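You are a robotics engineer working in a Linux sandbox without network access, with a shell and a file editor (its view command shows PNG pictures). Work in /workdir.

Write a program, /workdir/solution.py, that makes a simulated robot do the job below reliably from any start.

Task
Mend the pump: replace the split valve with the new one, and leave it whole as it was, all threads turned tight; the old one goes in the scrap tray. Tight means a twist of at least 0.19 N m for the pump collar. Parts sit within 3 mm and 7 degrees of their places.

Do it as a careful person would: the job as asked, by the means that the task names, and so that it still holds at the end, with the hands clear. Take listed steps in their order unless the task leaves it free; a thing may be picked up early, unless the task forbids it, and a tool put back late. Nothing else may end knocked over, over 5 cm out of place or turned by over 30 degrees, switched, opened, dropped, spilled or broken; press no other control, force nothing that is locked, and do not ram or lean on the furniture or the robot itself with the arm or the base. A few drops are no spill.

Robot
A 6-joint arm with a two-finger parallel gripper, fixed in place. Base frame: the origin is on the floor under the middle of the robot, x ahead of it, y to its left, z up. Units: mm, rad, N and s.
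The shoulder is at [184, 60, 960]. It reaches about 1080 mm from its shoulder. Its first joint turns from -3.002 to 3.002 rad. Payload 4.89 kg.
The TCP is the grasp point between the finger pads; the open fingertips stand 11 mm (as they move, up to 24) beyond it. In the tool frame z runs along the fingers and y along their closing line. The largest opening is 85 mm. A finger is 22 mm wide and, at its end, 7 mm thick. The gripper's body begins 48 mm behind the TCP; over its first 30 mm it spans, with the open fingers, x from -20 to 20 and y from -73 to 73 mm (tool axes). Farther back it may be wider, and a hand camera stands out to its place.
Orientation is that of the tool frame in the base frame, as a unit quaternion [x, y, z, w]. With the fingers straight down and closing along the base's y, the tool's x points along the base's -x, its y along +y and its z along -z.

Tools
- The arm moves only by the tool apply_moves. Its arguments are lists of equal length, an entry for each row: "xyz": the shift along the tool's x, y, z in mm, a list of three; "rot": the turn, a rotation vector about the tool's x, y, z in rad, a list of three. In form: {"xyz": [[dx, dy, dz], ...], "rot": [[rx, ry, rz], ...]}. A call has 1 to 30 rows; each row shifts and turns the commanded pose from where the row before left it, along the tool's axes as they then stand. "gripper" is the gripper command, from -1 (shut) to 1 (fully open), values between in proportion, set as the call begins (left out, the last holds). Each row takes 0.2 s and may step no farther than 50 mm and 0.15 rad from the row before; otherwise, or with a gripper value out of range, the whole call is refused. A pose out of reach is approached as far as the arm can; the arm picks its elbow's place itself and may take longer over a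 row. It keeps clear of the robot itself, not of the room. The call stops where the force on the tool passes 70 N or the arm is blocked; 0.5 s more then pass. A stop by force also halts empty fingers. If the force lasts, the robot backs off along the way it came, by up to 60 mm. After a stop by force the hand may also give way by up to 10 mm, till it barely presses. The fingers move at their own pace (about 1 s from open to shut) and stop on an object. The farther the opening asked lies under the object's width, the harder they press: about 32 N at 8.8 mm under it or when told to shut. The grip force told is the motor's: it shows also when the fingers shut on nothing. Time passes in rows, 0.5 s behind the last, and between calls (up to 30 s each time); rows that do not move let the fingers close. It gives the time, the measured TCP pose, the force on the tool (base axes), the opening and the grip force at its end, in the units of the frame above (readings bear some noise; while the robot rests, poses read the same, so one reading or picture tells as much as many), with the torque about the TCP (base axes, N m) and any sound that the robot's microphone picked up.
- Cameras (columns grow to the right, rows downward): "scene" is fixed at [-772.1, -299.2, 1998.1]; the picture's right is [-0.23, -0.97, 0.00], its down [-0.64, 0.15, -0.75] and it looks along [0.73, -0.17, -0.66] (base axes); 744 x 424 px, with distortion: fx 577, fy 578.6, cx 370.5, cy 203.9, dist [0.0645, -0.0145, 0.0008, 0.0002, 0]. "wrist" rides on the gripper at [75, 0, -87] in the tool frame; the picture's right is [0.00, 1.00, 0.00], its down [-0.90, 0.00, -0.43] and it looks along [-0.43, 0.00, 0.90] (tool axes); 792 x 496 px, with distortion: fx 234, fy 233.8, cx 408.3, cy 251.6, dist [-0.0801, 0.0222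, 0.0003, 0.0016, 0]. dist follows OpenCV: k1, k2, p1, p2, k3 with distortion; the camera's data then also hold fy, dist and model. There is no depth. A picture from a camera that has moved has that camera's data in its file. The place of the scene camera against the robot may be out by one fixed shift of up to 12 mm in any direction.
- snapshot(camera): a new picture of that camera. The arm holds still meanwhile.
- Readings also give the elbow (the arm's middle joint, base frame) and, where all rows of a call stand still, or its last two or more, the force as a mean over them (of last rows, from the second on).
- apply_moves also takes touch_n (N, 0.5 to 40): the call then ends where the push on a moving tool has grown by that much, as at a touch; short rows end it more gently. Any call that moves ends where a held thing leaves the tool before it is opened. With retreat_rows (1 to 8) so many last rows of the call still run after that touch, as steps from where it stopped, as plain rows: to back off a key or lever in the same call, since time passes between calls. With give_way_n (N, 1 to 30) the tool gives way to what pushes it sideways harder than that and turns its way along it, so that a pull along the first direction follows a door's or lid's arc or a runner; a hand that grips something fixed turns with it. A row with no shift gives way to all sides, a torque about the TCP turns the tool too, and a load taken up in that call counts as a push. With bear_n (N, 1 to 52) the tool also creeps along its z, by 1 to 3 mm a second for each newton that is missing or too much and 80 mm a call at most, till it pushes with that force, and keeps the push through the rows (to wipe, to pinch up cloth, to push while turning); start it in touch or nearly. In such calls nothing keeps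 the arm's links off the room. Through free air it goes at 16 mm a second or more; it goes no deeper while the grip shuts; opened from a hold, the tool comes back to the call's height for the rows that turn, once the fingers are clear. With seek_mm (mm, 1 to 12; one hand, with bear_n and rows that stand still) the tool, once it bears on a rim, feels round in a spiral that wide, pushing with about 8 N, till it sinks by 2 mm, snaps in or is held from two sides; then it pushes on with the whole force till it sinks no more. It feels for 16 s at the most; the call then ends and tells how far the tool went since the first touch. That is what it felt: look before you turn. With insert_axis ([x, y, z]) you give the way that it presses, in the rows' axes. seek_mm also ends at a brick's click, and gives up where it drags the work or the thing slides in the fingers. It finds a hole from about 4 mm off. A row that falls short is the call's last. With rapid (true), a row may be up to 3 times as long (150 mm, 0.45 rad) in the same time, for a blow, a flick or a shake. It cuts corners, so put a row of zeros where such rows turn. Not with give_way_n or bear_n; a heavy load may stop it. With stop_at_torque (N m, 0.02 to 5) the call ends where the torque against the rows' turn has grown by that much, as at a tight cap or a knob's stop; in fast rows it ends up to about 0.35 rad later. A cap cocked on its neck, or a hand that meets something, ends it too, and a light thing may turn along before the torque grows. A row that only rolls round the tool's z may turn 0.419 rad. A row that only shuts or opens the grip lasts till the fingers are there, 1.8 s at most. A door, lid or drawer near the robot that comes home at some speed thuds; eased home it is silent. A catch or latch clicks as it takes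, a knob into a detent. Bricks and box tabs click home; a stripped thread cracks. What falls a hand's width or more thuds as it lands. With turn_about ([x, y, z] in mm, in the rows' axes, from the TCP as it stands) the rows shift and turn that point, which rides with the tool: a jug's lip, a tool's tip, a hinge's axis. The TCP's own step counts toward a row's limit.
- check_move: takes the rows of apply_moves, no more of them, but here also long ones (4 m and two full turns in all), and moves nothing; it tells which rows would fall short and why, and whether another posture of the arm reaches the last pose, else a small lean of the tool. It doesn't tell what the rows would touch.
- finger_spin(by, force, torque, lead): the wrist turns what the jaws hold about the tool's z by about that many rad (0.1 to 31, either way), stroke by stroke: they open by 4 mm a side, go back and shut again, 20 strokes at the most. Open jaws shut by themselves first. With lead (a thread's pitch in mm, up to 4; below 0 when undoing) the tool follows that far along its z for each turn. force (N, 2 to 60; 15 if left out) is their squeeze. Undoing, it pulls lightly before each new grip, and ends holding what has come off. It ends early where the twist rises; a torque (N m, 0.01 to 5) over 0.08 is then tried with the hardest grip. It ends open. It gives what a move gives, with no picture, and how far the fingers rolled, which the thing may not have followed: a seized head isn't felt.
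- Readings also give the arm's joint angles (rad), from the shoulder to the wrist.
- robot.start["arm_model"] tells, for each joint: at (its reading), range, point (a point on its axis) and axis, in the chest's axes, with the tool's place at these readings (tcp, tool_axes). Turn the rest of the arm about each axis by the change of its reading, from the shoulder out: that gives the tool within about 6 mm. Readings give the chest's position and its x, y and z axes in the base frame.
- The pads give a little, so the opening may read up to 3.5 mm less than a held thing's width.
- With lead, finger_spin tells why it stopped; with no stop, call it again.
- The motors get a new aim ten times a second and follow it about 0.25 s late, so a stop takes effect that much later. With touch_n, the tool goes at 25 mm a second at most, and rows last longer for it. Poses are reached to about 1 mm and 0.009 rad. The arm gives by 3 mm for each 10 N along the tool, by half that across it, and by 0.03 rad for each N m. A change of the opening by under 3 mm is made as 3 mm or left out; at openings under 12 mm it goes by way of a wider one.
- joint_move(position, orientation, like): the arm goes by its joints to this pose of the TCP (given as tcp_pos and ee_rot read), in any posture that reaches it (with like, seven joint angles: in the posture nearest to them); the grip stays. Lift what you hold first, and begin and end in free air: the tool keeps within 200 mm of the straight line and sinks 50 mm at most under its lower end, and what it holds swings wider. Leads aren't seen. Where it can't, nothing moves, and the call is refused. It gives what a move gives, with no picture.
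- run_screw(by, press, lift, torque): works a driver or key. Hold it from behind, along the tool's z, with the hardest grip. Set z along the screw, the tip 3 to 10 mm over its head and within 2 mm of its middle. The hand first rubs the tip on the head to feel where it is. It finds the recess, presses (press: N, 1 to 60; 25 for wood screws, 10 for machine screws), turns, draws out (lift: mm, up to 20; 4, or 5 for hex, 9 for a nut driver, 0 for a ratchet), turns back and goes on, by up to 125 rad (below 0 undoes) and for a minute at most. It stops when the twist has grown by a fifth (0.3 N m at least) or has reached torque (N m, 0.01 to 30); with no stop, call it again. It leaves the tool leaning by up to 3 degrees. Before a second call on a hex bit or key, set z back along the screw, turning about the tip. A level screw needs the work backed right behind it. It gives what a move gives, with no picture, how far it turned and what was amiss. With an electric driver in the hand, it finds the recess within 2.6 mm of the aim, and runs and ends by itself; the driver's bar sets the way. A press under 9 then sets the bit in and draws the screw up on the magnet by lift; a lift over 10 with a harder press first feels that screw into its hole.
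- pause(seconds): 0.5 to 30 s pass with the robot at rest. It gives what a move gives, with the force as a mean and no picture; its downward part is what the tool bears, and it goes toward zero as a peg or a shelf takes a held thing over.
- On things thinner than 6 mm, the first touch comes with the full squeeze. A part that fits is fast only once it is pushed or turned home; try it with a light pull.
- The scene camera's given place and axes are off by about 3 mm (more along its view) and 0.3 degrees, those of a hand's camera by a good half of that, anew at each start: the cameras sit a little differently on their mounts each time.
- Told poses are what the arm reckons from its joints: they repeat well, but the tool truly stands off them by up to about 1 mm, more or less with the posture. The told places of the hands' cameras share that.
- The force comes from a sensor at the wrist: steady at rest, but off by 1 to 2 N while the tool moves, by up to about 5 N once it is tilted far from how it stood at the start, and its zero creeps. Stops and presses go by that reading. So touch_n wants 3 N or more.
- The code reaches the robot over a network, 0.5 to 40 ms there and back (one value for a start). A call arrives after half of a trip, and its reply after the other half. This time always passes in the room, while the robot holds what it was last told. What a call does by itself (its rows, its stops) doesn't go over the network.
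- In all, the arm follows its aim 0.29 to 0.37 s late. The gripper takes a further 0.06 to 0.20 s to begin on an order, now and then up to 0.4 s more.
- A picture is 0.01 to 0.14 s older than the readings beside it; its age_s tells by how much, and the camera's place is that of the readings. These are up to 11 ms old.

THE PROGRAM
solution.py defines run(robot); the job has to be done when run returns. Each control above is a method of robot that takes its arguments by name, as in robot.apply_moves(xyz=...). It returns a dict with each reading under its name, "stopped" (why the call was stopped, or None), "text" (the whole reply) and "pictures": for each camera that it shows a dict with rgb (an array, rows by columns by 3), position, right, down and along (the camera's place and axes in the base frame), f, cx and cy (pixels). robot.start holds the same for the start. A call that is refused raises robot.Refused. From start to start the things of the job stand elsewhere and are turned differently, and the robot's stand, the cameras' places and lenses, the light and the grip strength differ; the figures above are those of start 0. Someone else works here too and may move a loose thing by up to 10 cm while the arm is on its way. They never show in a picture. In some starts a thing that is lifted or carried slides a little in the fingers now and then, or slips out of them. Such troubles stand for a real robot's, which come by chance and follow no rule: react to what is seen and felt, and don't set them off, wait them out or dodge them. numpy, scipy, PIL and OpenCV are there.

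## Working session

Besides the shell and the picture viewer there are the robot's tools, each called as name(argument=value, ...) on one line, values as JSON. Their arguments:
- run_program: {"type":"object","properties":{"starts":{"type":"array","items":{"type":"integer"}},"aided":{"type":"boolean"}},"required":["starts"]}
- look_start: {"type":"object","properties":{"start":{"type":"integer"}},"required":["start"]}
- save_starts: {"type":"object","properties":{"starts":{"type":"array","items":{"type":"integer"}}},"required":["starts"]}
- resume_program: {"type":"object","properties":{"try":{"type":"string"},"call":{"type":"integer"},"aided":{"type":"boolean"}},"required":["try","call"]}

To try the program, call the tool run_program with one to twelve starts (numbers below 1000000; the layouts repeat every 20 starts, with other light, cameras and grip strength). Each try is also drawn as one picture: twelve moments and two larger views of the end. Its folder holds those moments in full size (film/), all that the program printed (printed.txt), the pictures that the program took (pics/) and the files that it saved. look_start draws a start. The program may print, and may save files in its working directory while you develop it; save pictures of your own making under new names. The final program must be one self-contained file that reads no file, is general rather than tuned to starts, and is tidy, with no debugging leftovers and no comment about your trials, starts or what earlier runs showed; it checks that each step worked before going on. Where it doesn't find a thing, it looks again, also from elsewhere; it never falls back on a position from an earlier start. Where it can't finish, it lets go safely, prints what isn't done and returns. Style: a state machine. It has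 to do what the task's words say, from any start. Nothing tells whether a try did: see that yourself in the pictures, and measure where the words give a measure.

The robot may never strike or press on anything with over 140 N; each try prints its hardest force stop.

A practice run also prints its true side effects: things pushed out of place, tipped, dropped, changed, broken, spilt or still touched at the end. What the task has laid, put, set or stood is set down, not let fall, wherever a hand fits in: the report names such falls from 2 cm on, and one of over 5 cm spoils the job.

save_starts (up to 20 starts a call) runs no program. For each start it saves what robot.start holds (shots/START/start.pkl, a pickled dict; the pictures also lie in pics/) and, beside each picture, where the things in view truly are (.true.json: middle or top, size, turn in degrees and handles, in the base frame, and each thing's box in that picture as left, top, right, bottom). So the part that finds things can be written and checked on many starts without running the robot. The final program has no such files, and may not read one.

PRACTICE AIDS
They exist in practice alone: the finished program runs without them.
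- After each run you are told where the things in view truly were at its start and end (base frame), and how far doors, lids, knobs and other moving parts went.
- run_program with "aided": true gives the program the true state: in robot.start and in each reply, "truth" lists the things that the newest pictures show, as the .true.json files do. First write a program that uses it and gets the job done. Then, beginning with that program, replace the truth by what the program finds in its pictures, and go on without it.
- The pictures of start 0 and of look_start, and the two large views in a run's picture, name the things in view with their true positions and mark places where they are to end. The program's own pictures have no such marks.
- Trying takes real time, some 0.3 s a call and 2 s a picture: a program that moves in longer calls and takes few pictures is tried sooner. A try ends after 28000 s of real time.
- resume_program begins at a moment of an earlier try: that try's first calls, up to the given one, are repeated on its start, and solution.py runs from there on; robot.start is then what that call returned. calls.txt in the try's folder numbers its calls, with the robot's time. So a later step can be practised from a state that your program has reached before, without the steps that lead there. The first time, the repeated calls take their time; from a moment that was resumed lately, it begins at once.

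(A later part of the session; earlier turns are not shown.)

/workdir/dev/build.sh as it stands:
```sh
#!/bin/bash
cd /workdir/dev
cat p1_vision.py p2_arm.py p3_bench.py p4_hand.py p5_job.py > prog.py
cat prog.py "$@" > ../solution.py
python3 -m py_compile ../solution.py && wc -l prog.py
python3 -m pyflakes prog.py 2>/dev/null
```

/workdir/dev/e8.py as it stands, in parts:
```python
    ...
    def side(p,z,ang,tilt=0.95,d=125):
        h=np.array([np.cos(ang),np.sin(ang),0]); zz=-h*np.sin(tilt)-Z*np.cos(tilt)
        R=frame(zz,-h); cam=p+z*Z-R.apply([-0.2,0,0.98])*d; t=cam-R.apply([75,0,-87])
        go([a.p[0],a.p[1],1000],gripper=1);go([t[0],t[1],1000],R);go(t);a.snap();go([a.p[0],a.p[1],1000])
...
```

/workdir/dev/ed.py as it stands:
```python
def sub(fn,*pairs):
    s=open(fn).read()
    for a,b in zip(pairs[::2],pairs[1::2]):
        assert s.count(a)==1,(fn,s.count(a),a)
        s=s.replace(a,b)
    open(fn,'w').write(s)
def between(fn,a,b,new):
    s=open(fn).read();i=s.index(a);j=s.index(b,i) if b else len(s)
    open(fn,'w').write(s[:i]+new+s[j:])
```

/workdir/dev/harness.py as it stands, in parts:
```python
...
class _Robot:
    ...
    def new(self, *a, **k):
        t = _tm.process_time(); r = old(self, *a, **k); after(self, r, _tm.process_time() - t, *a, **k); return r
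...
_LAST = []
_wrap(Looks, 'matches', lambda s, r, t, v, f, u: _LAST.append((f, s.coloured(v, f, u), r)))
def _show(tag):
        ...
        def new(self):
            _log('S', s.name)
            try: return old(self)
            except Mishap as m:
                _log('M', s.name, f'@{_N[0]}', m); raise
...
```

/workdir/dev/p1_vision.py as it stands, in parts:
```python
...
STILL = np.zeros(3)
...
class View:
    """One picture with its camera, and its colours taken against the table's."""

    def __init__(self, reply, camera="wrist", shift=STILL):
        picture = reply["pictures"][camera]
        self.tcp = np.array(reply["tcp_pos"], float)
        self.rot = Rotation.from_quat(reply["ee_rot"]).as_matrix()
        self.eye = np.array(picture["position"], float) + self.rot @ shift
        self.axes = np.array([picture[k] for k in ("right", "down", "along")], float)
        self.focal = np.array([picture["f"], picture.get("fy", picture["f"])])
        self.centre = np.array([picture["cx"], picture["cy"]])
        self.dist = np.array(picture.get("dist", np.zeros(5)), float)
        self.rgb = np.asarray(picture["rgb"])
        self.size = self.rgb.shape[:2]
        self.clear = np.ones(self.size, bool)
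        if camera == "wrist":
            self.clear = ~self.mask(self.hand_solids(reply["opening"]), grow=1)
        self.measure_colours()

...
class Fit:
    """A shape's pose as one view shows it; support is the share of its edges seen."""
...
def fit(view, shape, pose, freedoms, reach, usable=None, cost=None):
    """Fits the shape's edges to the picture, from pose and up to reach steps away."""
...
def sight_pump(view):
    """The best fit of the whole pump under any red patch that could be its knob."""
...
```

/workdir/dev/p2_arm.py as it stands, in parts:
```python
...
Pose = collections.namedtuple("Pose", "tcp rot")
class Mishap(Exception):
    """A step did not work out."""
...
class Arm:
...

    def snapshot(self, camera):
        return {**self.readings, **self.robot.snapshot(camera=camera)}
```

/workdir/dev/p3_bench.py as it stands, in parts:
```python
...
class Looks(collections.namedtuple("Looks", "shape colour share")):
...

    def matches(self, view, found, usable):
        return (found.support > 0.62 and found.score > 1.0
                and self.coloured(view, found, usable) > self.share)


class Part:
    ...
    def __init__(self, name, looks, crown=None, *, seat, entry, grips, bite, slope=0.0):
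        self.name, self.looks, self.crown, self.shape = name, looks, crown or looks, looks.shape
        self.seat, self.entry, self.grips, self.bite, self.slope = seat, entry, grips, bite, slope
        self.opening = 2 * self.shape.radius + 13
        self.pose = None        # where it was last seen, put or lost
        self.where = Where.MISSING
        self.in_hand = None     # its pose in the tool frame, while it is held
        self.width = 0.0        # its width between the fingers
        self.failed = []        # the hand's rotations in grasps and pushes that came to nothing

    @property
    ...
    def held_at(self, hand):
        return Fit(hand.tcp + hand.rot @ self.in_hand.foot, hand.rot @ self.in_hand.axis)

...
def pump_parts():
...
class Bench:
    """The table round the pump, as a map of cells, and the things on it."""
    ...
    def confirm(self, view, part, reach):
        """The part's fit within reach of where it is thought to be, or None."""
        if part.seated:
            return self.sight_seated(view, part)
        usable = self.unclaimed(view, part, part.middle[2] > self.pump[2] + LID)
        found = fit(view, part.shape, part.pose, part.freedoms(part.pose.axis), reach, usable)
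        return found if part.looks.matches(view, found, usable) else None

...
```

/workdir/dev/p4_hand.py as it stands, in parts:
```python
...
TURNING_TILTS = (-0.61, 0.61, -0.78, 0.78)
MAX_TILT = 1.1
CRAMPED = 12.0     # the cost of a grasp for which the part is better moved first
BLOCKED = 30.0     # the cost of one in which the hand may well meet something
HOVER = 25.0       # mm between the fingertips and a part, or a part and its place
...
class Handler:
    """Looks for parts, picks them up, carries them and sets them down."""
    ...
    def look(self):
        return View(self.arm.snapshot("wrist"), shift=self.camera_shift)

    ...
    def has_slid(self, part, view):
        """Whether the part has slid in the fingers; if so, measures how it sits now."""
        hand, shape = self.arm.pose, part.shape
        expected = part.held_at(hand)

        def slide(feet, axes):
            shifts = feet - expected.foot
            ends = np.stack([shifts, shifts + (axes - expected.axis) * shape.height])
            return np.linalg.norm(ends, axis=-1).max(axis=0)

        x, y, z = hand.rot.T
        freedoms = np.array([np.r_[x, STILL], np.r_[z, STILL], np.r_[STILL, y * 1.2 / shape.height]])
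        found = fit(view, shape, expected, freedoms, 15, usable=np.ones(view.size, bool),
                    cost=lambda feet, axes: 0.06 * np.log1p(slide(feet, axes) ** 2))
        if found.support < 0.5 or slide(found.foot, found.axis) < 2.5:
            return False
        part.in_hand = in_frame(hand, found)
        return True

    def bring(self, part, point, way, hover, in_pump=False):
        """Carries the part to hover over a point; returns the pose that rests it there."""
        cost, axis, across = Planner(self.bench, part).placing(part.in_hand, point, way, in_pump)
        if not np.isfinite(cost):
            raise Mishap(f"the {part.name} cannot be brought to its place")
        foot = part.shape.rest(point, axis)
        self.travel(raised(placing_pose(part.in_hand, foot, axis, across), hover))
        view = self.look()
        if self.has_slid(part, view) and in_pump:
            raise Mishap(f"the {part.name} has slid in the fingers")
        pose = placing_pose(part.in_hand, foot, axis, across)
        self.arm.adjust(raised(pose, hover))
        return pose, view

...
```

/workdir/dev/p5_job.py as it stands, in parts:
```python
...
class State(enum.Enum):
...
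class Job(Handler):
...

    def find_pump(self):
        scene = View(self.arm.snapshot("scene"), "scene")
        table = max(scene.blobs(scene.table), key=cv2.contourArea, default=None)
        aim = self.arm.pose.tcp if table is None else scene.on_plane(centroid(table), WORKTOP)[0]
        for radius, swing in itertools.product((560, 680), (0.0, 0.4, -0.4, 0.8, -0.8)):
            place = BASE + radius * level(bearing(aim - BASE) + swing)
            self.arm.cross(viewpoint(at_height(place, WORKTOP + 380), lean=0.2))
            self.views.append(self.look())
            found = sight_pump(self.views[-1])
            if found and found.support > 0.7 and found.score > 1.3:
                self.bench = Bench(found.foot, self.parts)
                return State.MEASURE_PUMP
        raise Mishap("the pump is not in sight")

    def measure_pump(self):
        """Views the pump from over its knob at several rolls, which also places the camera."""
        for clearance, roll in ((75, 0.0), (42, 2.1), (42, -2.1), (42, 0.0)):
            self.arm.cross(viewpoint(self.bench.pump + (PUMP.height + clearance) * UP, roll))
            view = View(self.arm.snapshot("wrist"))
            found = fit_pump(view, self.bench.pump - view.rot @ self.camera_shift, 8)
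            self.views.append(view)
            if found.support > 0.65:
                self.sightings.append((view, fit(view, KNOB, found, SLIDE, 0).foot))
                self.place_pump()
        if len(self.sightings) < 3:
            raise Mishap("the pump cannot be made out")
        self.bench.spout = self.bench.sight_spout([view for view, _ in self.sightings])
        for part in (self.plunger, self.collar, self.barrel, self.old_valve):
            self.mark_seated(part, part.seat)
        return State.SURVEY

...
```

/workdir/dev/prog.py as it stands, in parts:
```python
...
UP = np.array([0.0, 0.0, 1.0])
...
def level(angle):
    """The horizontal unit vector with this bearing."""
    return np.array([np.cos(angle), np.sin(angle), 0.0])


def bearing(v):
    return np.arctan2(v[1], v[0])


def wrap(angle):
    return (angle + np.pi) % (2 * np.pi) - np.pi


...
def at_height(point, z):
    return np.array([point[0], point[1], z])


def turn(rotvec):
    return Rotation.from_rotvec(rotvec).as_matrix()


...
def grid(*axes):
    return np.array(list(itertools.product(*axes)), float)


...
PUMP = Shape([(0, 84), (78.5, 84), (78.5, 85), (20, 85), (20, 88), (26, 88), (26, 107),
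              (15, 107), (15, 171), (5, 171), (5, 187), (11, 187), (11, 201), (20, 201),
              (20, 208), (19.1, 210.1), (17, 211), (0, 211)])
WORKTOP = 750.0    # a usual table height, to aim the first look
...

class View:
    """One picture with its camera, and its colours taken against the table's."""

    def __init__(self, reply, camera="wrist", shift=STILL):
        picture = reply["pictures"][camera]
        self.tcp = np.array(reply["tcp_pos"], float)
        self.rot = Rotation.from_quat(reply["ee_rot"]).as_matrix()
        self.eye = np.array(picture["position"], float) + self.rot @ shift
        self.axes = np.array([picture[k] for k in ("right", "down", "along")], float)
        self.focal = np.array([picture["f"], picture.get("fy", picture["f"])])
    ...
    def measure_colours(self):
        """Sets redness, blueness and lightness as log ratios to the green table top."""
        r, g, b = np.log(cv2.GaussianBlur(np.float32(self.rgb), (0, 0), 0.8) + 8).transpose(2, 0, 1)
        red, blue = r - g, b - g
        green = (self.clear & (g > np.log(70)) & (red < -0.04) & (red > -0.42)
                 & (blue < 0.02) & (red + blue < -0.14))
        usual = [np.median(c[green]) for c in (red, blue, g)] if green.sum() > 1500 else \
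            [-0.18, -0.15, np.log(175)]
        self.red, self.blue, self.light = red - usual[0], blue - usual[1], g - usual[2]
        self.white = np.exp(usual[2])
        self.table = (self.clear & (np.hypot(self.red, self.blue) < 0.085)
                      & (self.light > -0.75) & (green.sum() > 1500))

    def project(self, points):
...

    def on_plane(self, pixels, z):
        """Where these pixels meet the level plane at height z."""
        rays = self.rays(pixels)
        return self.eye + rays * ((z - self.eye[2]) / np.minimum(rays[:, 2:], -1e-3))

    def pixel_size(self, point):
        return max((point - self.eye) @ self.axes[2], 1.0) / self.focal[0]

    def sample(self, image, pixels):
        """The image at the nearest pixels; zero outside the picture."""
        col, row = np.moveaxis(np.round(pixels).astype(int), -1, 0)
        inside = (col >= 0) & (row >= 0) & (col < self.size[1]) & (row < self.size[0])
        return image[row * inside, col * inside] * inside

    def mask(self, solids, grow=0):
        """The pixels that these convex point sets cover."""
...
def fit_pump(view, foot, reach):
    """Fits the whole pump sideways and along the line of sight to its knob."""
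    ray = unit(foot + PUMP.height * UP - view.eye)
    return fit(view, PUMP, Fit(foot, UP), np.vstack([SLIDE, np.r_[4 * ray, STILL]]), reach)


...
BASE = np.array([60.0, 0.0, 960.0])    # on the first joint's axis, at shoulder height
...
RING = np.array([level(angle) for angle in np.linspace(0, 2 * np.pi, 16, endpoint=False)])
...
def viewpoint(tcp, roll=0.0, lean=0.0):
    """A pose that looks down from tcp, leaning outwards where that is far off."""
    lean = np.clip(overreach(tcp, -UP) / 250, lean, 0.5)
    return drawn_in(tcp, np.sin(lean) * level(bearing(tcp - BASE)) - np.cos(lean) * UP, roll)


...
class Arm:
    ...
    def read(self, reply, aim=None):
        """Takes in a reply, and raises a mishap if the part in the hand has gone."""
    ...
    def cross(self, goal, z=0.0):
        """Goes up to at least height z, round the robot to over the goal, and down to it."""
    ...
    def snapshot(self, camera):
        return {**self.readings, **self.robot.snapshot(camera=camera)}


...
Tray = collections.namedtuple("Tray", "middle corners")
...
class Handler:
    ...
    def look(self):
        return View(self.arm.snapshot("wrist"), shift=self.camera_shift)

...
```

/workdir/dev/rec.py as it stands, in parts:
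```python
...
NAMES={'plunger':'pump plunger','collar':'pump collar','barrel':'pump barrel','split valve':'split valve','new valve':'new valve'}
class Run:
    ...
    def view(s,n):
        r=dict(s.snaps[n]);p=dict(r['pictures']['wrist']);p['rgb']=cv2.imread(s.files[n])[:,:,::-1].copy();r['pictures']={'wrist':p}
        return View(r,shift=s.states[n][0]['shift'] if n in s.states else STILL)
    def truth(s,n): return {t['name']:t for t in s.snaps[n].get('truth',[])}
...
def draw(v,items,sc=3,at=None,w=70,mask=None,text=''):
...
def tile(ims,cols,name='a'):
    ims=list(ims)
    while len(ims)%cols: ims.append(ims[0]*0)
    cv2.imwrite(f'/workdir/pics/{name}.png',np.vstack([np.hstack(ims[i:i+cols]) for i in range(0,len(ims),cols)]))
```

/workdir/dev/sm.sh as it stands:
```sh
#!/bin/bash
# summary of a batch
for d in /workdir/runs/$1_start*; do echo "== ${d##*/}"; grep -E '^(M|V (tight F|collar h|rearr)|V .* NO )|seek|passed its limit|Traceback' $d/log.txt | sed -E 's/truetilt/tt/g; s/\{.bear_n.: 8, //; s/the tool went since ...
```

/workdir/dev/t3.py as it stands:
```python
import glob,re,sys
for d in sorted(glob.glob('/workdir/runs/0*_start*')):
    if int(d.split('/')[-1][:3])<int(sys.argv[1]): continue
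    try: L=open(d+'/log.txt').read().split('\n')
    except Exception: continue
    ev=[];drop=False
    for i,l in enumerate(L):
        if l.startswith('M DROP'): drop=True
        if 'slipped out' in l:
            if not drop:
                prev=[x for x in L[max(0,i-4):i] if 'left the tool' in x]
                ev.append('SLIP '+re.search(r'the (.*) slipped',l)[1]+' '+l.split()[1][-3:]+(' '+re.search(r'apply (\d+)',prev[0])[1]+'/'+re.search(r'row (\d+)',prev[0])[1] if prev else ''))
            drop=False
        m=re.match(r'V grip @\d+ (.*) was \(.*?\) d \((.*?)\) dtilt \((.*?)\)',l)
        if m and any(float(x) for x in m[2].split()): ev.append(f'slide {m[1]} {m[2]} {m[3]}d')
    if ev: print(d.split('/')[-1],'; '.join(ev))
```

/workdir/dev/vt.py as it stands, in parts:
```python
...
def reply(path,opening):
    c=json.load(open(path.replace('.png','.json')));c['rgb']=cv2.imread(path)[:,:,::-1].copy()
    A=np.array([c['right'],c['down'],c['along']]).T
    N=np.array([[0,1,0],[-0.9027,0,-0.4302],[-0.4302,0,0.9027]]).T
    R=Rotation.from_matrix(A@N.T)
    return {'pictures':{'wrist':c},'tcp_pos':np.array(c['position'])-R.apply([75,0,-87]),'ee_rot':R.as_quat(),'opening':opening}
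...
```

View /workdir/pics/a.png

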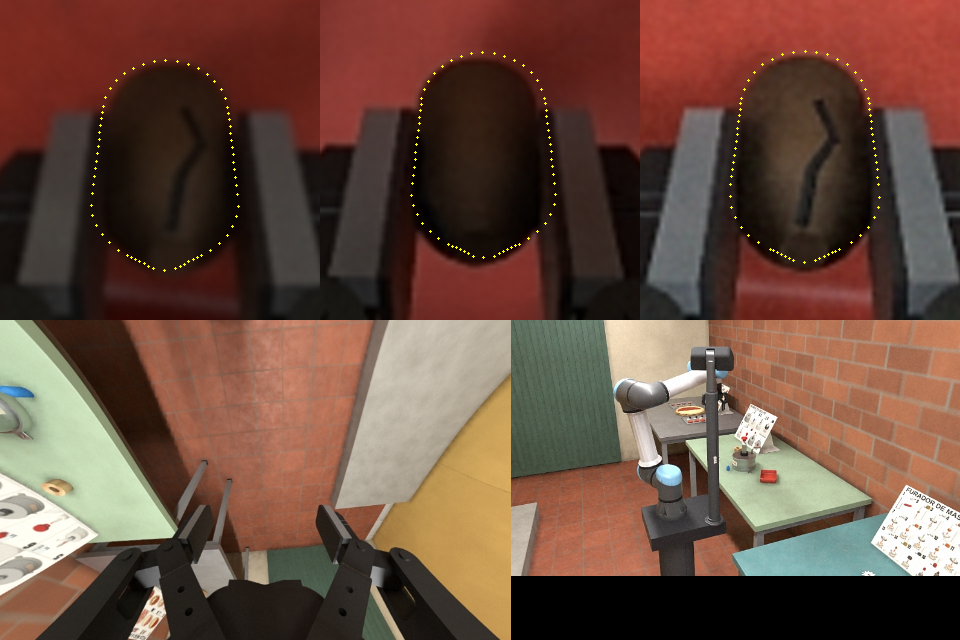

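```bash
cd /workdir/dev; cat > e13.py <<'EOF'
from ed import *
sub('p1_vision.py','''        green = (self.clear & (g > np.log(70)) & (red < -0.04) & (red > -0.42)
                 & (blue < 0.02) & (red + blue < -0.14))
        usual = [np.median(c[green]) for c in (red, blue, g)] if green.sum() > 1500 else \\
            [-0.18, -0.15, np.log(175)]''','''        self.green = (self.clear & (g > np.log(70)) & (red < -0.04) & (red > -0.42)
                      & (blue < 0.02) & (red + blue < -0.14))
        enough = self.green.sum() > 1500
        usual = [np.median(c[self.green]) for c in (red, blue, g)] if enough else TABLE_COLOUR''',
'''        self.table = (self.clear & (np.hypot(self.red, self.blue) < 0.085)
                      & (self.light > -0.75) & (green.sum() > 1500))''',
'''        self.table = self.clear & (np.hypot(self.red, self.blue) < 0.085) & (self.light > -0.75) & enough''',
'''class View:
''','''TABLE_COLOUR = (-0.18, -0.15, np.log(175))    # log red to green, blue to green, and green


class View:
''')
between('p1_vision.py','    def on_plane','    def pixel_size','')
between('p5_job.py','    def find_pump','            self.views.append(self.look())','''    def find_pump(self):
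        """Looks down from the places round the robot where the scene camera shows most table."""
        scene = View(self.arm.snapshot("scene"), "scene")
        patch = grid(np.linspace(400, 1000, 21), np.linspace(-300, 300, 21), (WORKTOP - BASE[2],))

        def table_towards(angle):
            return scene.sample(scene.green, scene.project(BASE + patch @ turn(-angle * UP))).sum()

        angles = sorted(np.linspace(-2.5, 2.5, 21), key=table_towards, reverse=True)
        for angle, radius in itertools.product(angles[:2 + 2 * self.attempts[State.FIND_PUMP]], (560, 680)):
            self.arm.cross(viewpoint(at_height(BASE + radius * level(angle), WORKTOP + 380), lean=0.2))
''')
EOF
python3 e13.py; ./build.sh harness.py; grep -n on_plane prog.py; cat > t2.py <<'EOF'
from rec import *
import json
patch = grid(np.linspace(400, 1000, 21), np.linspace(-300, 300, 21), (WORKTOP - BASE[2],))
for d in sorted(glob.glob('/workdir/runs/02[0-2]_start*')):
    R=Run(d.split('/')[-1]); r=dict(R.rec[0][3]); p=dict(r['pictures']['scene']); p['rgb']=cv2.imread(sorted(glob.glob(d+'/pics/*_scene.png'))[1])[:,:,::-1].copy(); r['pictures']={'scene':p}
    v=View(r,'scene'); f=lambda a:v.sample(v.green,v.project(BASE+patch@turn(-a*UP))).sum()
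    A=sorted(np.linspace(-2.5,2.5,21),key=f,reverse=True); pump=list(R.states.values())[-1][0]['pump']
    first=[x[3]['tcp_pos'] for x in R.rec if x[1]=='snapshot'][1]
    print(d[-3:],'pump %.2f'%bearing(pump-BASE),'tcp0 %.2f'%bearing(np.array(r['tcp_pos'])-BASE),'old %.2f'%bearing(np.array(first)-BASE),'new',np.round(A[:4],2),f(A[0]),f(A[8]))
EOF
python3 t2.py
```

```text
1589 prog.py
t21 pump -0.86 tcp0 -1.67 old -0.76 new [-1.25 -1.5  -1.   -0.75] 355 25
t23 pump -0.61 tcp0 -0.16 old -1.02 new [-1.   -0.75 -0.5  -1.25] 333 83
t26 pump 0.65 tcp0 0.16 old 0.81 new [0.75 1.   0.5  0.25] 332 114
t29 pump -0.87 tcp0 -0.77 old -0.70 new [-1.75 -2.   -1.5  -1.25] 327 201
t30 pump -0.82 tcp0 -1.25 old -1.58 new [-1.25 -1.5  -1.75 -1.  ] 334 109
t32 pump 0.86 tcp0 0.03 old 0.71 new [ 0.75  1.   -2.5   1.25] 285 120
t34 pump 0.77 tcp0 1.06 old 0.38 new [0.25 0.5  0.   0.75] 383 54
t38 pump -0.91 tcp0 -0.46 old 0.08 new [-1.5  -1.75 -2.   -1.25] 382 137
100 pump -0.95 tcp0 -0.77 old -1.34 new [-1.5  -1.25 -1.   -1.75] 348 36
101 pump -0.86 tcp0 -0.90 old -1.77 new [-2.5  -2.25 -2.   -1.75] 249 6
102 pump -0.77 tcp0 -1.09 old -0.67 new [-1.75 -1.25 -2.25 -1.5 ] 361 233
103 pump -0.61 tcp0 -0.76 old -0.69 new [-1.   -0.75 -0.5  -0.25] 334 51
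104 pump -0.91 tcp0 -0.33 old -1.01 new [-1.25 -1.   -1.5  -0.75] 361 22
105 pump -0.82 tcp0 -1.14 old -0.69 new [-1.25 -1.5  -1.   -0.75] 319 76
106 pump 0.65 tcp0 1.28 old 0.05 new [ 0.    0.25 -0.25  0.5 ] 368 180
107 pump -0.82 tcp0 -0.64 old -1.22 new [-1.25 -1.   -1.5  -0.75] 407 37
108 pump -0.82 tcp0 -0.05 old -0.69 new [-1.25 -1.5  -1.   -0.75] 333 63
109 pump -0.87 tcp0 -0.97 old -0.73 new [-1.25 -1.5  -1.   -0.75] 321 41
110 pump -0.82 tcp0 -0.60 old -0.70 new [-1.25 -1.5  -1.   -0.75] 321 56
111 pump -0.88 tcp0 -0.84 old -0.73 new [-2.25 -2.   -2.5  -1.75] 317 228
112 pump 0.86 tcp0 1.55 old 0.68 new [0.75 1.   1.25 0.5 ] 289 55
113 pump -0.86 tcp0 -0.76 old 0.16 new [-1.25 -1.5  -1.75 -1.  ] 373 71
114 pump 0.77 tcp0 1.17 old 0.43 new [0.25 0.5  0.   0.75] 386 13
115 pump -0.82 tcp0 0.02 old -1.33 new [-1.25 -1.5  -1.   -0.75] 355 46
116 pump -0.87 tcp0 -1.02 old -0.74 new [-1.75 -1.5  -1.25 -2.5 ] 323 216
117 pump -0.88 tcp0 -0.75 old 0.12 new [-2.5  -2.25 -1.5  -2.  ] 366 241
118 pump -0.91 tcp0 -0.87 old 0.19 new [-1.5  -1.25 -1.75 -2.  ] 398 133
119 pump -0.77 tcp0 -0.44 old -0.65 new [-1.75 -1.25 -1.5  -1.  ] 292 160
```

```bash
cd /workdir/dev; cat > t2.py <<'EOF'
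from rec import *
ims=[]
for d in sorted(glob.glob('/workdir/runs/02[0-2]_start*')):
    R=Run(d.split('/')[-1]); pump=list(R.states.values())[-1][0]['pump']; n1=min(R.states) if R.states else 0
    L=open(d+'/log.txt').read().split('S MEASURE_PUMP')[1].split('\n')[1]; last=int(L.split()[0])
    ns=[n for n in sorted(R.snaps) if n<last]; out=[]
    for n in ns:
        t=np.array(R.snaps[n]['tcp_pos']); out.append('%.2f'%wrap(bearing(t-BASE)-bearing(pump-BASE)))
    print(d[-3:],out,end='; ')
    for n in ns[:-1]:
        t=np.array(R.snaps[n]['tcp_pos'])
        if abs(wrap(bearing(t-BASE)-bearing(pump-BASE)))<0.62: ims.append(cv2.resize(draw(R.view(n),[],sc=1,text=d[-3:]+f' {n}'),(396,248)))
tile(ims[:9],3)
EOF
python3 t2.py
```

```text
t21 ['0.10']; t23 ['-0.42']; t26 ['0.16']; t29 ['0.17']; t30 ['-0.76', '-0.36']; t32 ['-0.15']; t34 ['-0.39']; t38 ['0.99', '1.39', '0.59']; 100 ['-0.39']; 101 ['-0.90', '-0.90', '-0.90', '-0.54']; 102 ['0.10']; 103 ['-0.08']; 104 ['-0.10']; 105 ['0.13']; 106 ['-0.60', '-0.20']; 107 ['-0.40']; 108 ['0.13']; 109 ['0.14']; 110 ['0.12']; 111 ['0.15']; 112 ['-0.18']; 113 ['1.02', '1.42', '0.61']; 114 ['-0.34']; 115 ['-0.51']; 116 ['0.13']; 117 ['1.00', '1.40', '0.60']; 118 ['1.10', '1.50', '0.70', '1.90', '0.30', '1.10', '1.50', '0.70', '1.90', '0.30']; 119 ['0.12']; 
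```

View /workdir/pics/a.png

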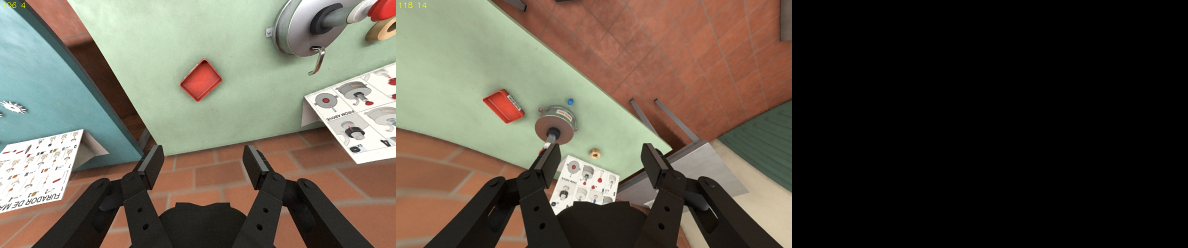

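```bash
cd /workdir/dev; cat > e14.py <<'EOF'
from ed import *
sub('p1_vision.py','''        self.green = (self.clear & (g > np.log(70)) & (red < -0.04) & (red > -0.42)
                      & (blue < 0.02) & (red + blue < -0.14))
        enough = self.green.sum() > 1500
        usual = [np.median(c[self.green]) for c in (red, blue, g)] if enough else TABLE_COLOUR''',
'''        green = (self.clear & (g > np.log(70)) & (red < -0.04) & (red > -0.42)
                 & (blue < 0.02) & (red + blue < -0.14))
        enough = green.sum() > 1500
        usual = [np.median(c[green]) for c in (red, blue, g)] if enough else TABLE_COLOUR''',
'''        self.table = self.clear & (np.hypot(self.red, self.blue) < 0.085) & (self.light > -0.75) & enough''',
'''        self.table = enough & self.clear & (np.hypot(self.red, self.blue) < 0.085) & (self.light > -0.75)''',
'''    """One picture with its camera, and its colours taken against the table's."""

    def __init__(self, reply, camera="wrist", shift=STILL):
        picture = reply["pictures"][camera]''','''    """One picture of the wrist camera, with its colours taken against the table's."""

    def __init__(self, reply, shift=STILL):
        picture = reply["pictures"]["wrist"]''',
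'''        self.clear = np.ones(self.size, bool)
        if camera == "wrist":
            self.clear = ~self.mask''','''        self.clear = ~self.mask''')
sub('p2_arm.py','''    def snapshot(self, camera):
        return {**self.readings, **self.robot.snapshot(camera=camera)}''','''    def look(self, shift=STILL):
        return View({**self.readings, **self.robot.snapshot(camera="wrist")}, shift)''')
sub('p4_hand.py','''        return View(self.arm.snapshot("wrist"), shift=self.camera_shift)''','''        return self.arm.look(self.camera_shift)''',
'''        x, y, z = hand.rot.T
''','''        def unlikeliness(feet, axes):
            rise = (feet - expected.foot + (axes - expected.axis) * shape.height / 2) @ UP
            return 0.06 * (np.log1p(slide(feet, axes) ** 2) + np.maximum(rise - 1, 0))

        x, y, z = hand.rot.T
''','''        found = fit(view, shape, expected, freedoms, 15, usable=np.ones(view.size, bool),
                    cost=lambda feet, axes: 0.06 * np.log1p(slide(feet, axes) ** 2))''',
'''        found = fit(view, shape, expected, freedoms, 15, np.ones(view.size, bool), unlikeliness)''')
between('p5_job.py','    def find_pump','        raise Mishap("the pump is not in sight")','''    def find_pump(self):
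        """Looks down from places round the robot, farther and farther to either side."""
        ahead = bearing(self.arm.robot.start["tcp_pos"] - BASE)
        width = 2 + self.attempts[State.FIND_PUMP]
        angles = [ahead + 0.45 * step for step in sorted(range(-width, width + 1), key=abs)]
        for radius, angle in itertools.product((680, 560), (a for a in angles if abs(a) < 2.7)):
            self.arm.cross(viewpoint(at_height(BASE + radius * level(angle), WORKTOP + 380), lean=0.2))
            self.views = [self.look()]
            found = sight_pump(self.views[0])
            if found and found.support > 0.7 and found.score > 1.3:
                self.bench = Bench(found.foot, self.parts)
                return State.MEASURE_PUMP
''')
sub('p5_job.py','view = View(self.arm.snapshot("wrist"))','view = self.arm.look()')
sub('p3_bench.py','''    def matches(self, view, found, usable):
        return (found.support > 0.62 and found.score > 1.0''','''    def matches(self, view, found, usable, least_score=1.0):
        return (found.support > 0.62 and found.score > least_score''',
'''        return found if part.looks.matches(view, found, usable) else None''','''        return found if part.looks.matches(view, found, usable, 0.8) else None''')
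sub('harness.py',"lambda s, r, t, v, f, u: _LAST","lambda s, r, t, v, f, u, *a: _LAST")
EOF
python3 e14.py; ./build.sh harness.py; cat > t2.py <<'EOF'
from rec import *
import types
for d in sorted(glob.glob('/workdir/runs/0*_start*')):
    if int(d.split('/')[-1][:3])<16 or not glob.glob(d+'/rec.pkl'): continue
    R=Run(d.split('/')[-1]); P={p.name:p for p in pump_parts()}
    for n,(name,(foot,axis,_)) in R.grips.items():
        v=R.view(n); p=P[name]; p.in_hand=Fit(foot,axis); h=types.SimpleNamespace(arm=types.SimpleNamespace(pose=Pose(v.tcp,v.rot)))
        t=R.truth(n).get(NAMES[name]); hh=33 if name=='plunger' else p.shape.height/2
        def err():
            f=p.held_at(h.arm.pose); return t and (f.foot+f.axis*hh-t['centre']).round().astype(int).tolist()
        e0=err(); r=Handler.has_slid(h,p,v)
        if r or (e0 and np.abs(e0).max()>3): print(d[14:],n,name,r,(p.in_hand.foot-foot).round(1)[[0,2]],round(np.degrees(p.in_hand.axis[0]-axis[0])),e0,err())
EOF
python3 t2.py
```

```text
1586 prog.py
016_start0 25 plunger False [0. 0.] 0 [1, -1, -4] [1, -1, -4]
016_start12 117 split valve True [-3.   1.9] 9 [2, 1, -1] [2, 1, -3]
016_start3 145 barrel True [ 0.6 16.7] 1 [-13, -5, 2] [3, -1, -6]
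017_start9 26 plunger False [0. 0.] 0 [1, -1, -4] [1, -1, -4]
017_start9 97 barrel True [ 2.3 -1.5] -3 [1, 0, 1] [2, 1, 0]
018_start0 26 plunger False [0. 0.] 0 [0, -1, -4] [0, -1, -4]
018_start14 26 plunger False [0. 0.] 0 [1, -1, -5] [1, -1, -5]
018_start16 26 plunger False [0. 0.] 0 [1, 1, -4] [1, 1, -4]
018_start16 220 barrel False [0. 0.] 0 [0, 1, -4] [0, 1, -4]
019_start1 57 barrel True [1.2 8.9] 0 [1, 0, 11] [0, 1, 2]
019_start1 179 barrel True [1.7 2.7] 0 [2, 0, 2] [0, 0, 2]
019_start1 287 plunger True [ 2.6 -0.1] 0 [2, -4, 1] [1, -1, 1]
019_start17 242 collar True [-1.6 -2.5] 6 [0, 0, -4] [1, 0, -2]
019_start18 27 plunger False [0. 0.] 0 [0, -1, -4] [0, -1, -4]
019_start3 63 plunger True [-1.7  2.1] 0 [0, 0, 1] [0, 0, -2]
019_start6 62 plunger True [4.3 8.3] -6 [2, -1, 1] [2, -1, -2]
019_start6 98 plunger True [-2.4  1.4] 1 [2, 0, 1] [1, 0, -1]
020_start21 46 plunger False [0. 0.] 0 [0, 0, -4] [0, 0, -4]
020_start26 297 plunger True [-1.8  3.1] 0 [0, 0, 1] [-1, 0, -2]
020_start38 47 collar True [0.9 2.6] 2 [0, 0, 4] [-1, 1, 2]
021_start108 43 collar True [2.5 0.9] 0 None None
022_start113 79 split valve True [-1.6  2.2] -4 None None
022_start118 65 collar True [1.4 2.2] 0 None None
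```

```bash
cd /workdir/dev; cat > e15.py <<'EOF'
from ed import *
sub('p3_bench.py',"""        self.width = 0.0        # its width between the fingers
""","""        self.width = 0.0        # its width between the fingers
        self.regrips = 0        # how often it was set down to mend a grip that had slid
""")
sub('p4_hand.py',"""        if self.has_slid(part, view) and in_pump:
""","""        if self.has_slid(part, view) and in_pump and part.regrips < MAX_REGRIPS:
            part.regrips += 1
""","""MAX_TILT = 1.1
""","""MAX_TILT = 1.1
MAX_REGRIPS = 3
""")
EOF
python3 e15.py; ./build.sh harness.py
```

```text
1589 prog.py
```

run_program(starts=[200,202,204,206,208,211,213,214,217,218])

```text
start 200: the program ran to its end; ended at 509 s after 185 calls; force stops 0; side effects: none; picture: runs/023_start200/film.png
truly, at the start (base frame, mm): new valve middle [757.0, -648.0, 757.0], turned -104.0 degrees; pump barrel middle [520.0, -645.0, 869.0], turned 180.0 degrees; pump plunger middle [520.0, -645.0, 904.0], turned 180.0 degrees; pump collar middle [520.0, -645.0, 838.0], turned 180.0 degrees; plunger top middle [520.0, -645.0, 939.0], turned 180.0 degrees; spump scrap top [203.0, -638.0, 744.0], turned -164.0 degrees
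truly, at the end (base frame, mm): pump barrel middle [520.0, -645.0, 869.0], turned -176.0 degrees; pump plunger middle [520.0, -645.0, 904.0], turned 180.0 degrees; pump collar middle [520.0, -645.0, 838.0], turned -171.0 degrees; plunger top middle [520.0, -645.0, 939.0], turned 180.0 degrees; split valve middle [203.0, -638.0, 761.0], turned 150.0 degrees; spump scrap top [203.0, -638.0, 744.0], turned -164.0 degrees; plunger rest middle [790.0, -715.0, 754.0], turned 180.0 degrees; scrap tray middle [203.0, -638.0, 755.0], turned -164.0 degrees
The pump is mended and the split valve is in the scrap tray.
calls 185 clock 508.6

start 202: the program ran to its end; ended at 499 s after 182 calls; force stops 0; side effects: none; picture: runs/023_start202/film.png
truly, at the start (base frame, mm): new valve middle [671.0, -433.0, 757.0], turned 38.0 degrees; pump barrel middle [570.0, -495.0, 869.0], turned 180.0 degrees; pump plunger middle [570.0, -495.0, 904.0], turned 180.0 degrees; pump collar middle [570.0, -495.0, 838.0], turned 180.0 degrees; plunger top middle [570.0, -495.0, 939.0], turned 180.0 degrees; spump scrap top [395.0, -472.0, 744.0], turned -179.0 degrees
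truly, at the end (base frame, mm): pump barrel middle [570.0, -495.0, 869.0], turned 179.0 degrees; pump plunger middle [570.0, -495.0, 904.0], turned 180.0 degrees; pump collar middle [570.0, -495.0, 838.0], turned 160.0 degrees; plunger top middle [570.0, -495.0, 939.0], turned 180.0 degrees; split valve middle [395.0, -470.0, 761.0], turned 165.0 degrees; spump scrap top [395.0, -472.0, 744.0], turned -179.0 degrees; scrap tray middle [395.0, -472.0, 755.0], turned -179.0 degrees; plunger rest middle [840.0, -565.0, 754.0], turned 180.0 degrees; sauce pump leaflet middle [855.0, -748.0, 873.0], turned -174.0 degrees
The pump is mended and the split valve is in the scrap tray.
calls 182 clock 499.2

start 204: the program ran to its end; ended at 493 s after 178 calls; force stops 0; side effects: none; picture: runs/023_start204/film.png
truly, at the start (base frame, mm): new valve middle [610.0, -703.0, 757.0], turned 109.0 degrees; pump barrel middle [520.0, -595.0, 869.0], turned 180.0 degrees; pump plunger middle [520.0, -595.0, 904.0], turned 180.0 degrees; pump collar middle [520.0, -595.0, 838.0], turned 180.0 degrees; plunger top middle [520.0, -595.0, 939.0], turned 180.0 degrees; spump scrap top [318.0, -680.0, 744.0], turned -172.0 degrees
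truly, at the end (base frame, mm): pump barrel middle [520.0, -595.0, 869.0], turned -179.0 degrees; pump plunger middle [520.0, -595.0, 904.0], turned -179.0 degrees; pump collar middle [520.0, -595.0, 838.0], turned -177.0 degrees; plunger top middle [520.0, -595.0, 939.0], turned -179.0 degrees; split valve middle [318.0, -677.0, 761.0], turned 165.0 degrees; spump scrap top [318.0, -680.0, 744.0], turned -172.0 degrees; scrap tray middle [318.0, -680.0, 755.0], turned -172.0 degrees; plunger rest middle [790.0, -665.0, 754.0], turned 180.0 degrees
The pump is mended and the split valve is in the scrap tray.
calls 178 clock 493.4

start 206: the program ran to its end; ended at 508 s after 188 calls; force stops 0; side effects: none; picture: runs/023_start206/film.png
truly, at the start (base frame, mm): new valve middle [549.0, 546.0, 757.0], turned -101.0 degrees; pump barrel middle [545.0, 370.0, 869.0], turned -90.0 degrees; pump plunger middle [545.0, 370.0, 904.0], turned -90.0 degrees; pump collar middle [545.0, 370.0, 838.0], turned -90.0 degrees; plunger top middle [545.0, 370.0, 939.0], turned -90.0 degrees; spump scrap top [650.0, 30.0, 744.0], turned -59.0 degrees
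truly, at the end (base frame, mm): pump barrel middle [545.0, 370.0, 869.0], turned -89.0 degrees; pump plunger middle [546.0, 370.0, 904.0], turned -90.0 degrees; pump collar middle [545.0, 370.0, 838.0], turned -82.0 degrees; plunger top middle [546.0, 370.0, 939.0], turned -90.0 degrees; split valve middle [647.0, 30.0, 761.0], turned -104.0 degrees; spump scrap top [650.0, 30.0, 744.0], turned -59.0 degrees; plunger rest middle [615.0, 640.0, 754.0], turned -90.0 degrees
The pump is mended and the split valve is in the scrap tray.
calls 188 clock 507.8

start 208: the program ran to its end; ended at 488 s after 178 calls; force stops 0; side effects: none; picture: runs/023_start208/film.png
truly, at the start (base frame, mm): new valve middle [770.0, -453.0, 757.0], turned 24.0 degrees; pump barrel middle [520.0, -495.0, 869.0], turned 180.0 degrees; pump plunger middle [520.0, -495.0, 904.0], turned 180.0 degrees; pump collar middle [520.0, -495.0, 838.0], turned 180.0 degrees; plunger top middle [520.0, -495.0, 939.0], turned 180.0 degrees
truly, at the end (base frame, mm): pump barrel middle [520.0, -495.0, 869.0], turned 179.0 degrees; pump plunger middle [520.0, -494.0, 904.0], turned -179.0 degrees; pump collar middle [520.0, -495.0, 838.0], turned 179.0 degrees; plunger top middle [520.0, -494.0, 939.0], turned -179.0 degrees; split valve middle [222.0, -584.0, 761.0], turned 151.0 degrees; spump scrap top [222.0, -586.0, 744.0], turned -160.0 degrees; plunger rest middle [790.0, -565.0, 754.0], turned 180.0 degrees; scrap tray middle [222.0, -586.0, 755.0], turned -160.0 degrees
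The pump is mended and the split valve is in the scrap tray.
calls 178 clock 488.2

start 211: the program ran to its end; ended at 546 s after 204 calls; force stops 0; side effects: none; picture: runs/023_start211/film.png
truly, at the start (base frame, mm): new valve middle [682.0, -320.0, 757.0], turned 165.0 degrees; pump barrel middle [470.0, -495.0, 869.0], turned 180.0 degrees; pump plunger middle [470.0, -495.0, 904.0], turned 180.0 degrees; pump collar middle [470.0, -495.0, 838.0], turned 180.0 degrees; plunger top middle [470.0, -495.0, 939.0], turned 180.0 degrees; spump scrap top [240.0, -672.0, 744.0], turned 154.0 degrees
truly, at the end (base frame, mm): pump barrel middle [470.0, -494.0, 869.0], turned -106.0 degrees; pump plunger middle [470.0, -494.0, 904.0], turned 180.0 degrees; pump collar middle [470.0, -495.0, 838.0], turned -177.0 degrees; plunger top middle [470.0, -494.0, 939.0], turned 180.0 degrees; split valve middle [238.0, -671.0, 761.0], turned -159.0 degrees; spump scrap top [240.0, -672.0, 744.0], turned 154.0 degrees; plunger rest middle [740.0, -565.0, 754.0], turned 180.0 degrees; scrap tray middle [240.0, -672.0, 755.0], turned 154.0 degrees; sauce pump leaflet middle [674.0, -786.0, 873.0], turned 166.0 degrees
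Trying to put the split valve in the scrap tray: the split valve slipped out of the fingers.
Trying to put the barrel back: the barrel is not where it was.
The pump is mended and the split valve is in the scrap tray.
calls 204 clock 546.1

start 213: the program ran to its end; ended at 516 s after 187 calls; force stops 0; side effects: none; picture: runs/023_start213/film.png
truly, at the start (base frame, mm): new valve middle [749.0, -550.0, 757.0], turned 120.0 degrees; pump barrel middle [620.0, -645.0, 869.0], turned 180.0 degrees; pump plunger middle [620.0, -645.0, 904.0], turned 180.0 degrees; pump collar middle [620.0, -645.0, 838.0], turned 180.0 degrees; plunger top middle [620.0, -645.0, 939.0], turned 180.0 degrees; spump scrap top [359.0, -739.0, 744.0], turned -172.0 degrees
truly, at the end (base frame, mm): pump barrel middle [620.0, -645.0, 869.0], turned -165.0 degrees; pump plunger middle [620.0, -645.0, 904.0], turned 180.0 degrees; pump collar middle [620.0, -645.0, 838.0], turned -180.0 degrees; plunger top middle [620.0, -645.0, 939.0], turned 180.0 degrees; split valve middle [359.0, -736.0, 761.0], turned 165.0 degrees; spump scrap top [359.0, -739.0, 744.0], turned -172.0 degrees; plunger rest middle [890.0, -715.0, 754.0], turned 180.0 degrees; scrap tray middle [359.0, -739.0, 755.0], turned -172.0 degrees; sauce pump leaflet middle [892.0, -897.0, 873.0], turned -175.0 degrees
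Trying to fit the new valve: the new valve is not where it was.
The pump is mended and the split valve is in the scrap tray.
calls 187 clock 516.0

start 214: the program ran to its end; ended at 493 s after 180 calls; force stops 0; side effects: none; picture: runs/023_start214/film.png
truly, at the start (base frame, mm): new valve middle [535.0, 475.0, 757.0], turned 179.0 degrees; pump barrel middle [645.0, 570.0, 869.0], turned -90.0 degrees; pump plunger middle [645.0, 570.0, 904.0], turned -90.0 degrees; pump collar middle [645.0, 570.0, 838.0], turned -90.0 degrees; plunger top middle [645.0, 570.0, 939.0], turned -90.0 degrees; spump scrap top [756.0, 317.0, 744.0], turned -53.0 degrees
truly, at the end (base frame, mm): pump barrel middle [645.0, 570.0, 869.0], turned -98.0 degrees; pump plunger middle [645.0, 571.0, 904.0], turned -90.0 degrees; pump collar middle [645.0, 570.0, 838.0], turned -97.0 degrees; plunger top middle [645.0, 571.0, 939.0], turned -90.0 degrees; split valve middle [754.0, 316.0, 761.0], turned -90.0 degrees; spump scrap top [756.0, 317.0, 744.0], turned -53.0 degrees; plunger rest middle [715.0, 840.0, 754.0], turned -90.0 degrees; scrap tray middle [756.0, 317.0, 755.0], turned -53.0 degrees
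The pump is mended and the split valve is in the scrap tray.
calls 180 clock 493.0

start 217: the program ran to its end; ended at 594 s after 244 calls; force stops 0; side effects: none; picture: runs/023_start217/film.png
truly, at the start (base frame, mm): new valve middle [600.0, -356.0, 757.0], turned -101.0 degrees; pump barrel middle [470.0, -495.0, 869.0], turned 180.0 degrees; pump plunger middle [470.0, -495.0, 904.0], turned 180.0 degrees; pump collar middle [470.0, -495.0, 838.0], turned 180.0 degrees; plunger top middle [470.0, -495.0, 939.0], turned 180.0 degrees; spump scrap top [233.0, -459.0, 744.0], turned -156.0 degrees
truly, at the end (base frame, mm): pump barrel middle [470.0, -495.0, 869.0], turned 177.0 degrees; pump plunger middle [470.0, -495.0, 904.0], turned -180.0 degrees; pump collar middle [470.0, -495.0, 838.0], turned -175.0 degrees; plunger top middle [470.0, -495.0, 939.0], turned -180.0 degrees; split valve middle [232.0, -458.0, 761.0], turned 165.0 degrees; spump scrap top [233.0, -459.0, 744.0], turned -156.0 degrees; scrap tray middle [233.0, -459.0, 755.0], turned -156.0 degrees; plunger rest middle [740.0, -565.0, 754.0], turned 180.0 degrees; sauce pump leaflet middle [689.0, -771.0, 873.0], turned 179.0 degrees
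Trying to fit the new valve: the new valve slipped out of the fingers.
The pump is mended and the split valve is in the scrap tray.
calls 244 clock 594.0

start 218: the program ran to its end; ended at 525 s after 188 calls; force stops 0; side effects: none; picture: runs/023_start218/film.png
truly, at the start (base frame, mm): new valve middle [511.0, -476.0, 757.0], turned -1.0 degrees; pump barrel middle [520.0, -595.0, 869.0], turned 180.0 degrees; pump plunger middle [520.0, -595.0, 904.0], turned 180.0 degrees; pump collar middle [520.0, -595.0, 838.0], turned 180.0 degrees; plunger top middle [520.0, -595.0, 939.0], turned 180.0 degrees; spump scrap top [304.0, -665.0, 744.0], turned 150.0 degrees
truly, at the end (base frame, mm): pump barrel middle [519.0, -595.0, 869.0], turned 105.0 degrees; pump plunger middle [519.0, -595.0, 904.0], turned -180.0 degrees; pump collar middle [520.0, -595.0, 838.0], turned -173.0 degrees; plunger top middle [519.0, -595.0, 939.0], turned -180.0 degrees; split valve middle [303.0, -662.0, 761.0], turned 135.0 degrees; spump scrap top [304.0, -665.0, 744.0], turned 150.0 degrees; scrap tray middle [304.0, -665.0, 755.0], turned 150.0 degrees; plunger rest middle [790.0, -665.0, 754.0], turned 180.0 degrees
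The pump is mended and the split valve is in the scrap tray.
calls 188 clock 524.6
```

```bash
cd /workdir/dev; cat > t2.py <<'EOF'
from rec import *
out=[]
for d in sorted(glob.glob('/workdir/runs/0*_start*')):
    k=int(d.split('/')[-1][:3])
    if not 17<=k<=20 or not glob.glob(d+'/rec.pkl'): continue
    R=Run(d.split('/')[-1]); old=new=None
    for n in sorted(R.states):
        T=R.truth(n); ps=R.states[n][1]
        if ps['split valve'][0]=='SEATED' and 'split valve' in T and old is None: old=T['split valve']
        if ps['new valve'][0]=='SEATED' and 'new valve' in T: new=T['new valve']
    if old and new: out.append((np.subtract(new['centre'],old['centre']).astype(int).tolist(),new.get('tilt')))
print(out)
for d in sorted(glob.glob('/workdir/runs/023_start*')):
    R=Run(d.split('/')[-1]); pump=list(R.states.values())[-1][0]['pump']
    L=open(d+'/log.txt').read().split('S MEASURE_PUMP')[1].split('\n')[1]; last=int(L.split()[0])
    print(d[-3:],['%.2f'%wrap(bearing(np.array(R.snaps[n]['tcp_pos'])-BASE)-bearing(pump-BASE)) for n in sorted(R.snaps) if n<last],end='; ')
EOF
python3 t2.py; echo; ./sm.sh 023 100 | grep -v 'collar height' | tr '\n' '|' | sed 's/|==/\n==/g' | cut -c1-430; python3 t3.py 23
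```

```text
[([0, -1, 0], 0), ([0, 0, 0], 0), ([0, 1, 0], 0), ([0, 0, 0], 0), ([0, 0, 0], 0), ([0, 0, 0], 0)]
200 ['-0.73', '-0.73', '-0.28']; 202 ['0.24']; 204 ['-0.06']; 206 ['-0.71', '-1.16', '-0.26', '-1.61', '0.19']; 208 ['0.73', '0.28']; 211 ['-0.06']; 213 ['-0.36']; 214 ['-0.63', '-1.08', '-0.18']; 217 ['-0.14']; 218 ['-0.49', '-0.77', '-0.04']; 
== 023_start200
== 023_start202
== 023_start204
== 023_start206
== 023_start208
== 023_start211|M SCRAP_VALVE @68 the split valve slipped out of the fingers|V confirm @123 barrel NO (399.9 -687.7 739.8) ax(-0.00 -0.01 1.00) sc0.16 su0.06 col0.00  0.1s|M BARREL_ON @123 the barrel is not where it was
== 023_start213|V confirm @86 new valve NO (753.3 -550.6 740.5) ax(0.00 0.00 1.00) sc0.16 su0.04 col0.00  0.1s|M VALVE_IN @86 the new valve is not where it was
== 023_start214
== 023_start217|M VALVE_IN @100 the new valve slipped out of the fingers|V rearrange 11.6 0.5 lying 2.2s|V rearrange 1.7 -0.78 upright 1.8s
== 023_start218|
023_start211 SLIP split valve LVE 6/6
023_start217 SLIP new valve _IN 12/7
```

```bash
cd /workdir/dev; cat > t2.py <<'EOF'
from rec import *
ims=[]
for run,i in (('023_start206',2),('023_start218',0),('023_start214',0)):
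    R=Run(run); n=sorted(R.snaps)[i]; v=R.view(n); f=sight_pump(v); pump=list(R.states.values())[-1][0]['pump']
    g=fit_pump(v,pump,8)
    print(run,f and ((f.foot-pump).round(),round(f.score,2),round(f.support,2)),'from truth',(g.foot-pump).round(),round(g.score,2),round(g.support,2))
    ims.append(cv2.resize(draw(v,[(PUMP,f)],sc=1,mask=v.red>1.2),(440,276)))
tile(ims,3)
EOF
python3 t2.py
```

```text
023_start206 (array([ -26.,  108., -197.]), np.float64(0.65), np.float64(0.33)) from truth [ 2. -1. -1.] 1.88 0.89
023_start218 None from truth [ 0. -1. -1.] 1.63 0.89
023_start214 None from truth [ 1. -2.  1.] 1.92 0.94
```

View /workdir/pics/a.png

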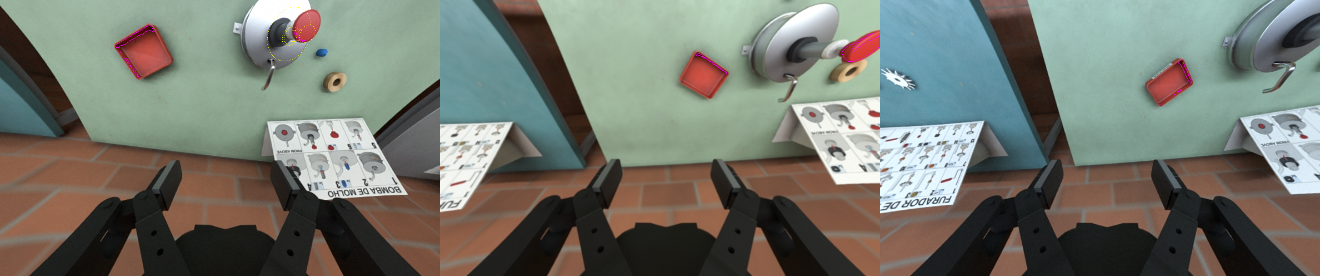

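```bash
cd /workdir/dev; cat > t2.py <<'EOF'
from rec import *
rows=[]
for d in sorted(glob.glob('/workdir/runs/0*_start*')):
    if int(d.split('/')[-1][:3])<17 or not glob.glob(d+'/rec.pkl'): continue
    R=Run(d.split('/')[-1]); st=list(R.states.values())[-1][0]; pump=st['pump']; tray=Tray(*st['tray'])
    L=open(d+'/log.txt').read().split('S PLUNGER_OUT')[1].split('\n')[1]; last=int(L.split()[0])
    K=[];T=[];B=[]
    for n in [n for n in sorted(R.snaps) if n<last][-7:]:
        v=R.view(n)
        m=v.mask([pump+211*UP+15*RING])&v.clear
        if m.sum()>80: K.append(np.median(v.red[m]))
        m=v.mask([tray.middle+0.7*(tray.corners-tray.middle)+15*UP])&v.clear
        if m.sum()>200: T.append(np.percentile(v.red[m],20))
    rows.append((min(K),min(T),max(K),d[14:],round(v.white)))
print('knob',[(round(float(r[0]),2),r[3],r[4]) for r in sorted(rows)[:7]],np.median([r[0] for r in rows]))
print('tray',[(round(float(r[1]),2),r[3],r[4]) for r in sorted(rows,key=lambda r:r[1])[:7]],np.median([r[1] for r in rows]))
R=Run('023_start206'); v=R.view(sorted(R.snaps)[2]); print('wall',np.percentile(v.red[300:400,50:200],[10,50,90]))
EOF
python3 t2.py
```

```text
knob [(0.64, '020_start38', 221), (0.65, '022_start117', 191), (0.65, '020_start21', 188), (0.65, '019_start18', 202), (0.65, '017_start8', 187), (0.65, '020_start29', 196), (0.66, '022_start118', 216)] 0.68413055
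tray [(0.58, '020_start32', 181), (0.61, '022_start112', 144), (0.63, '022_start117', 191), (0.63, '023_start200', 150), (0.63, '018_start0', 180), (0.64, '021_start100', 182), (0.65, '023_start217', 203)] 0.8462144
wall [0.23544288 0.50204611 0.52221079]
```

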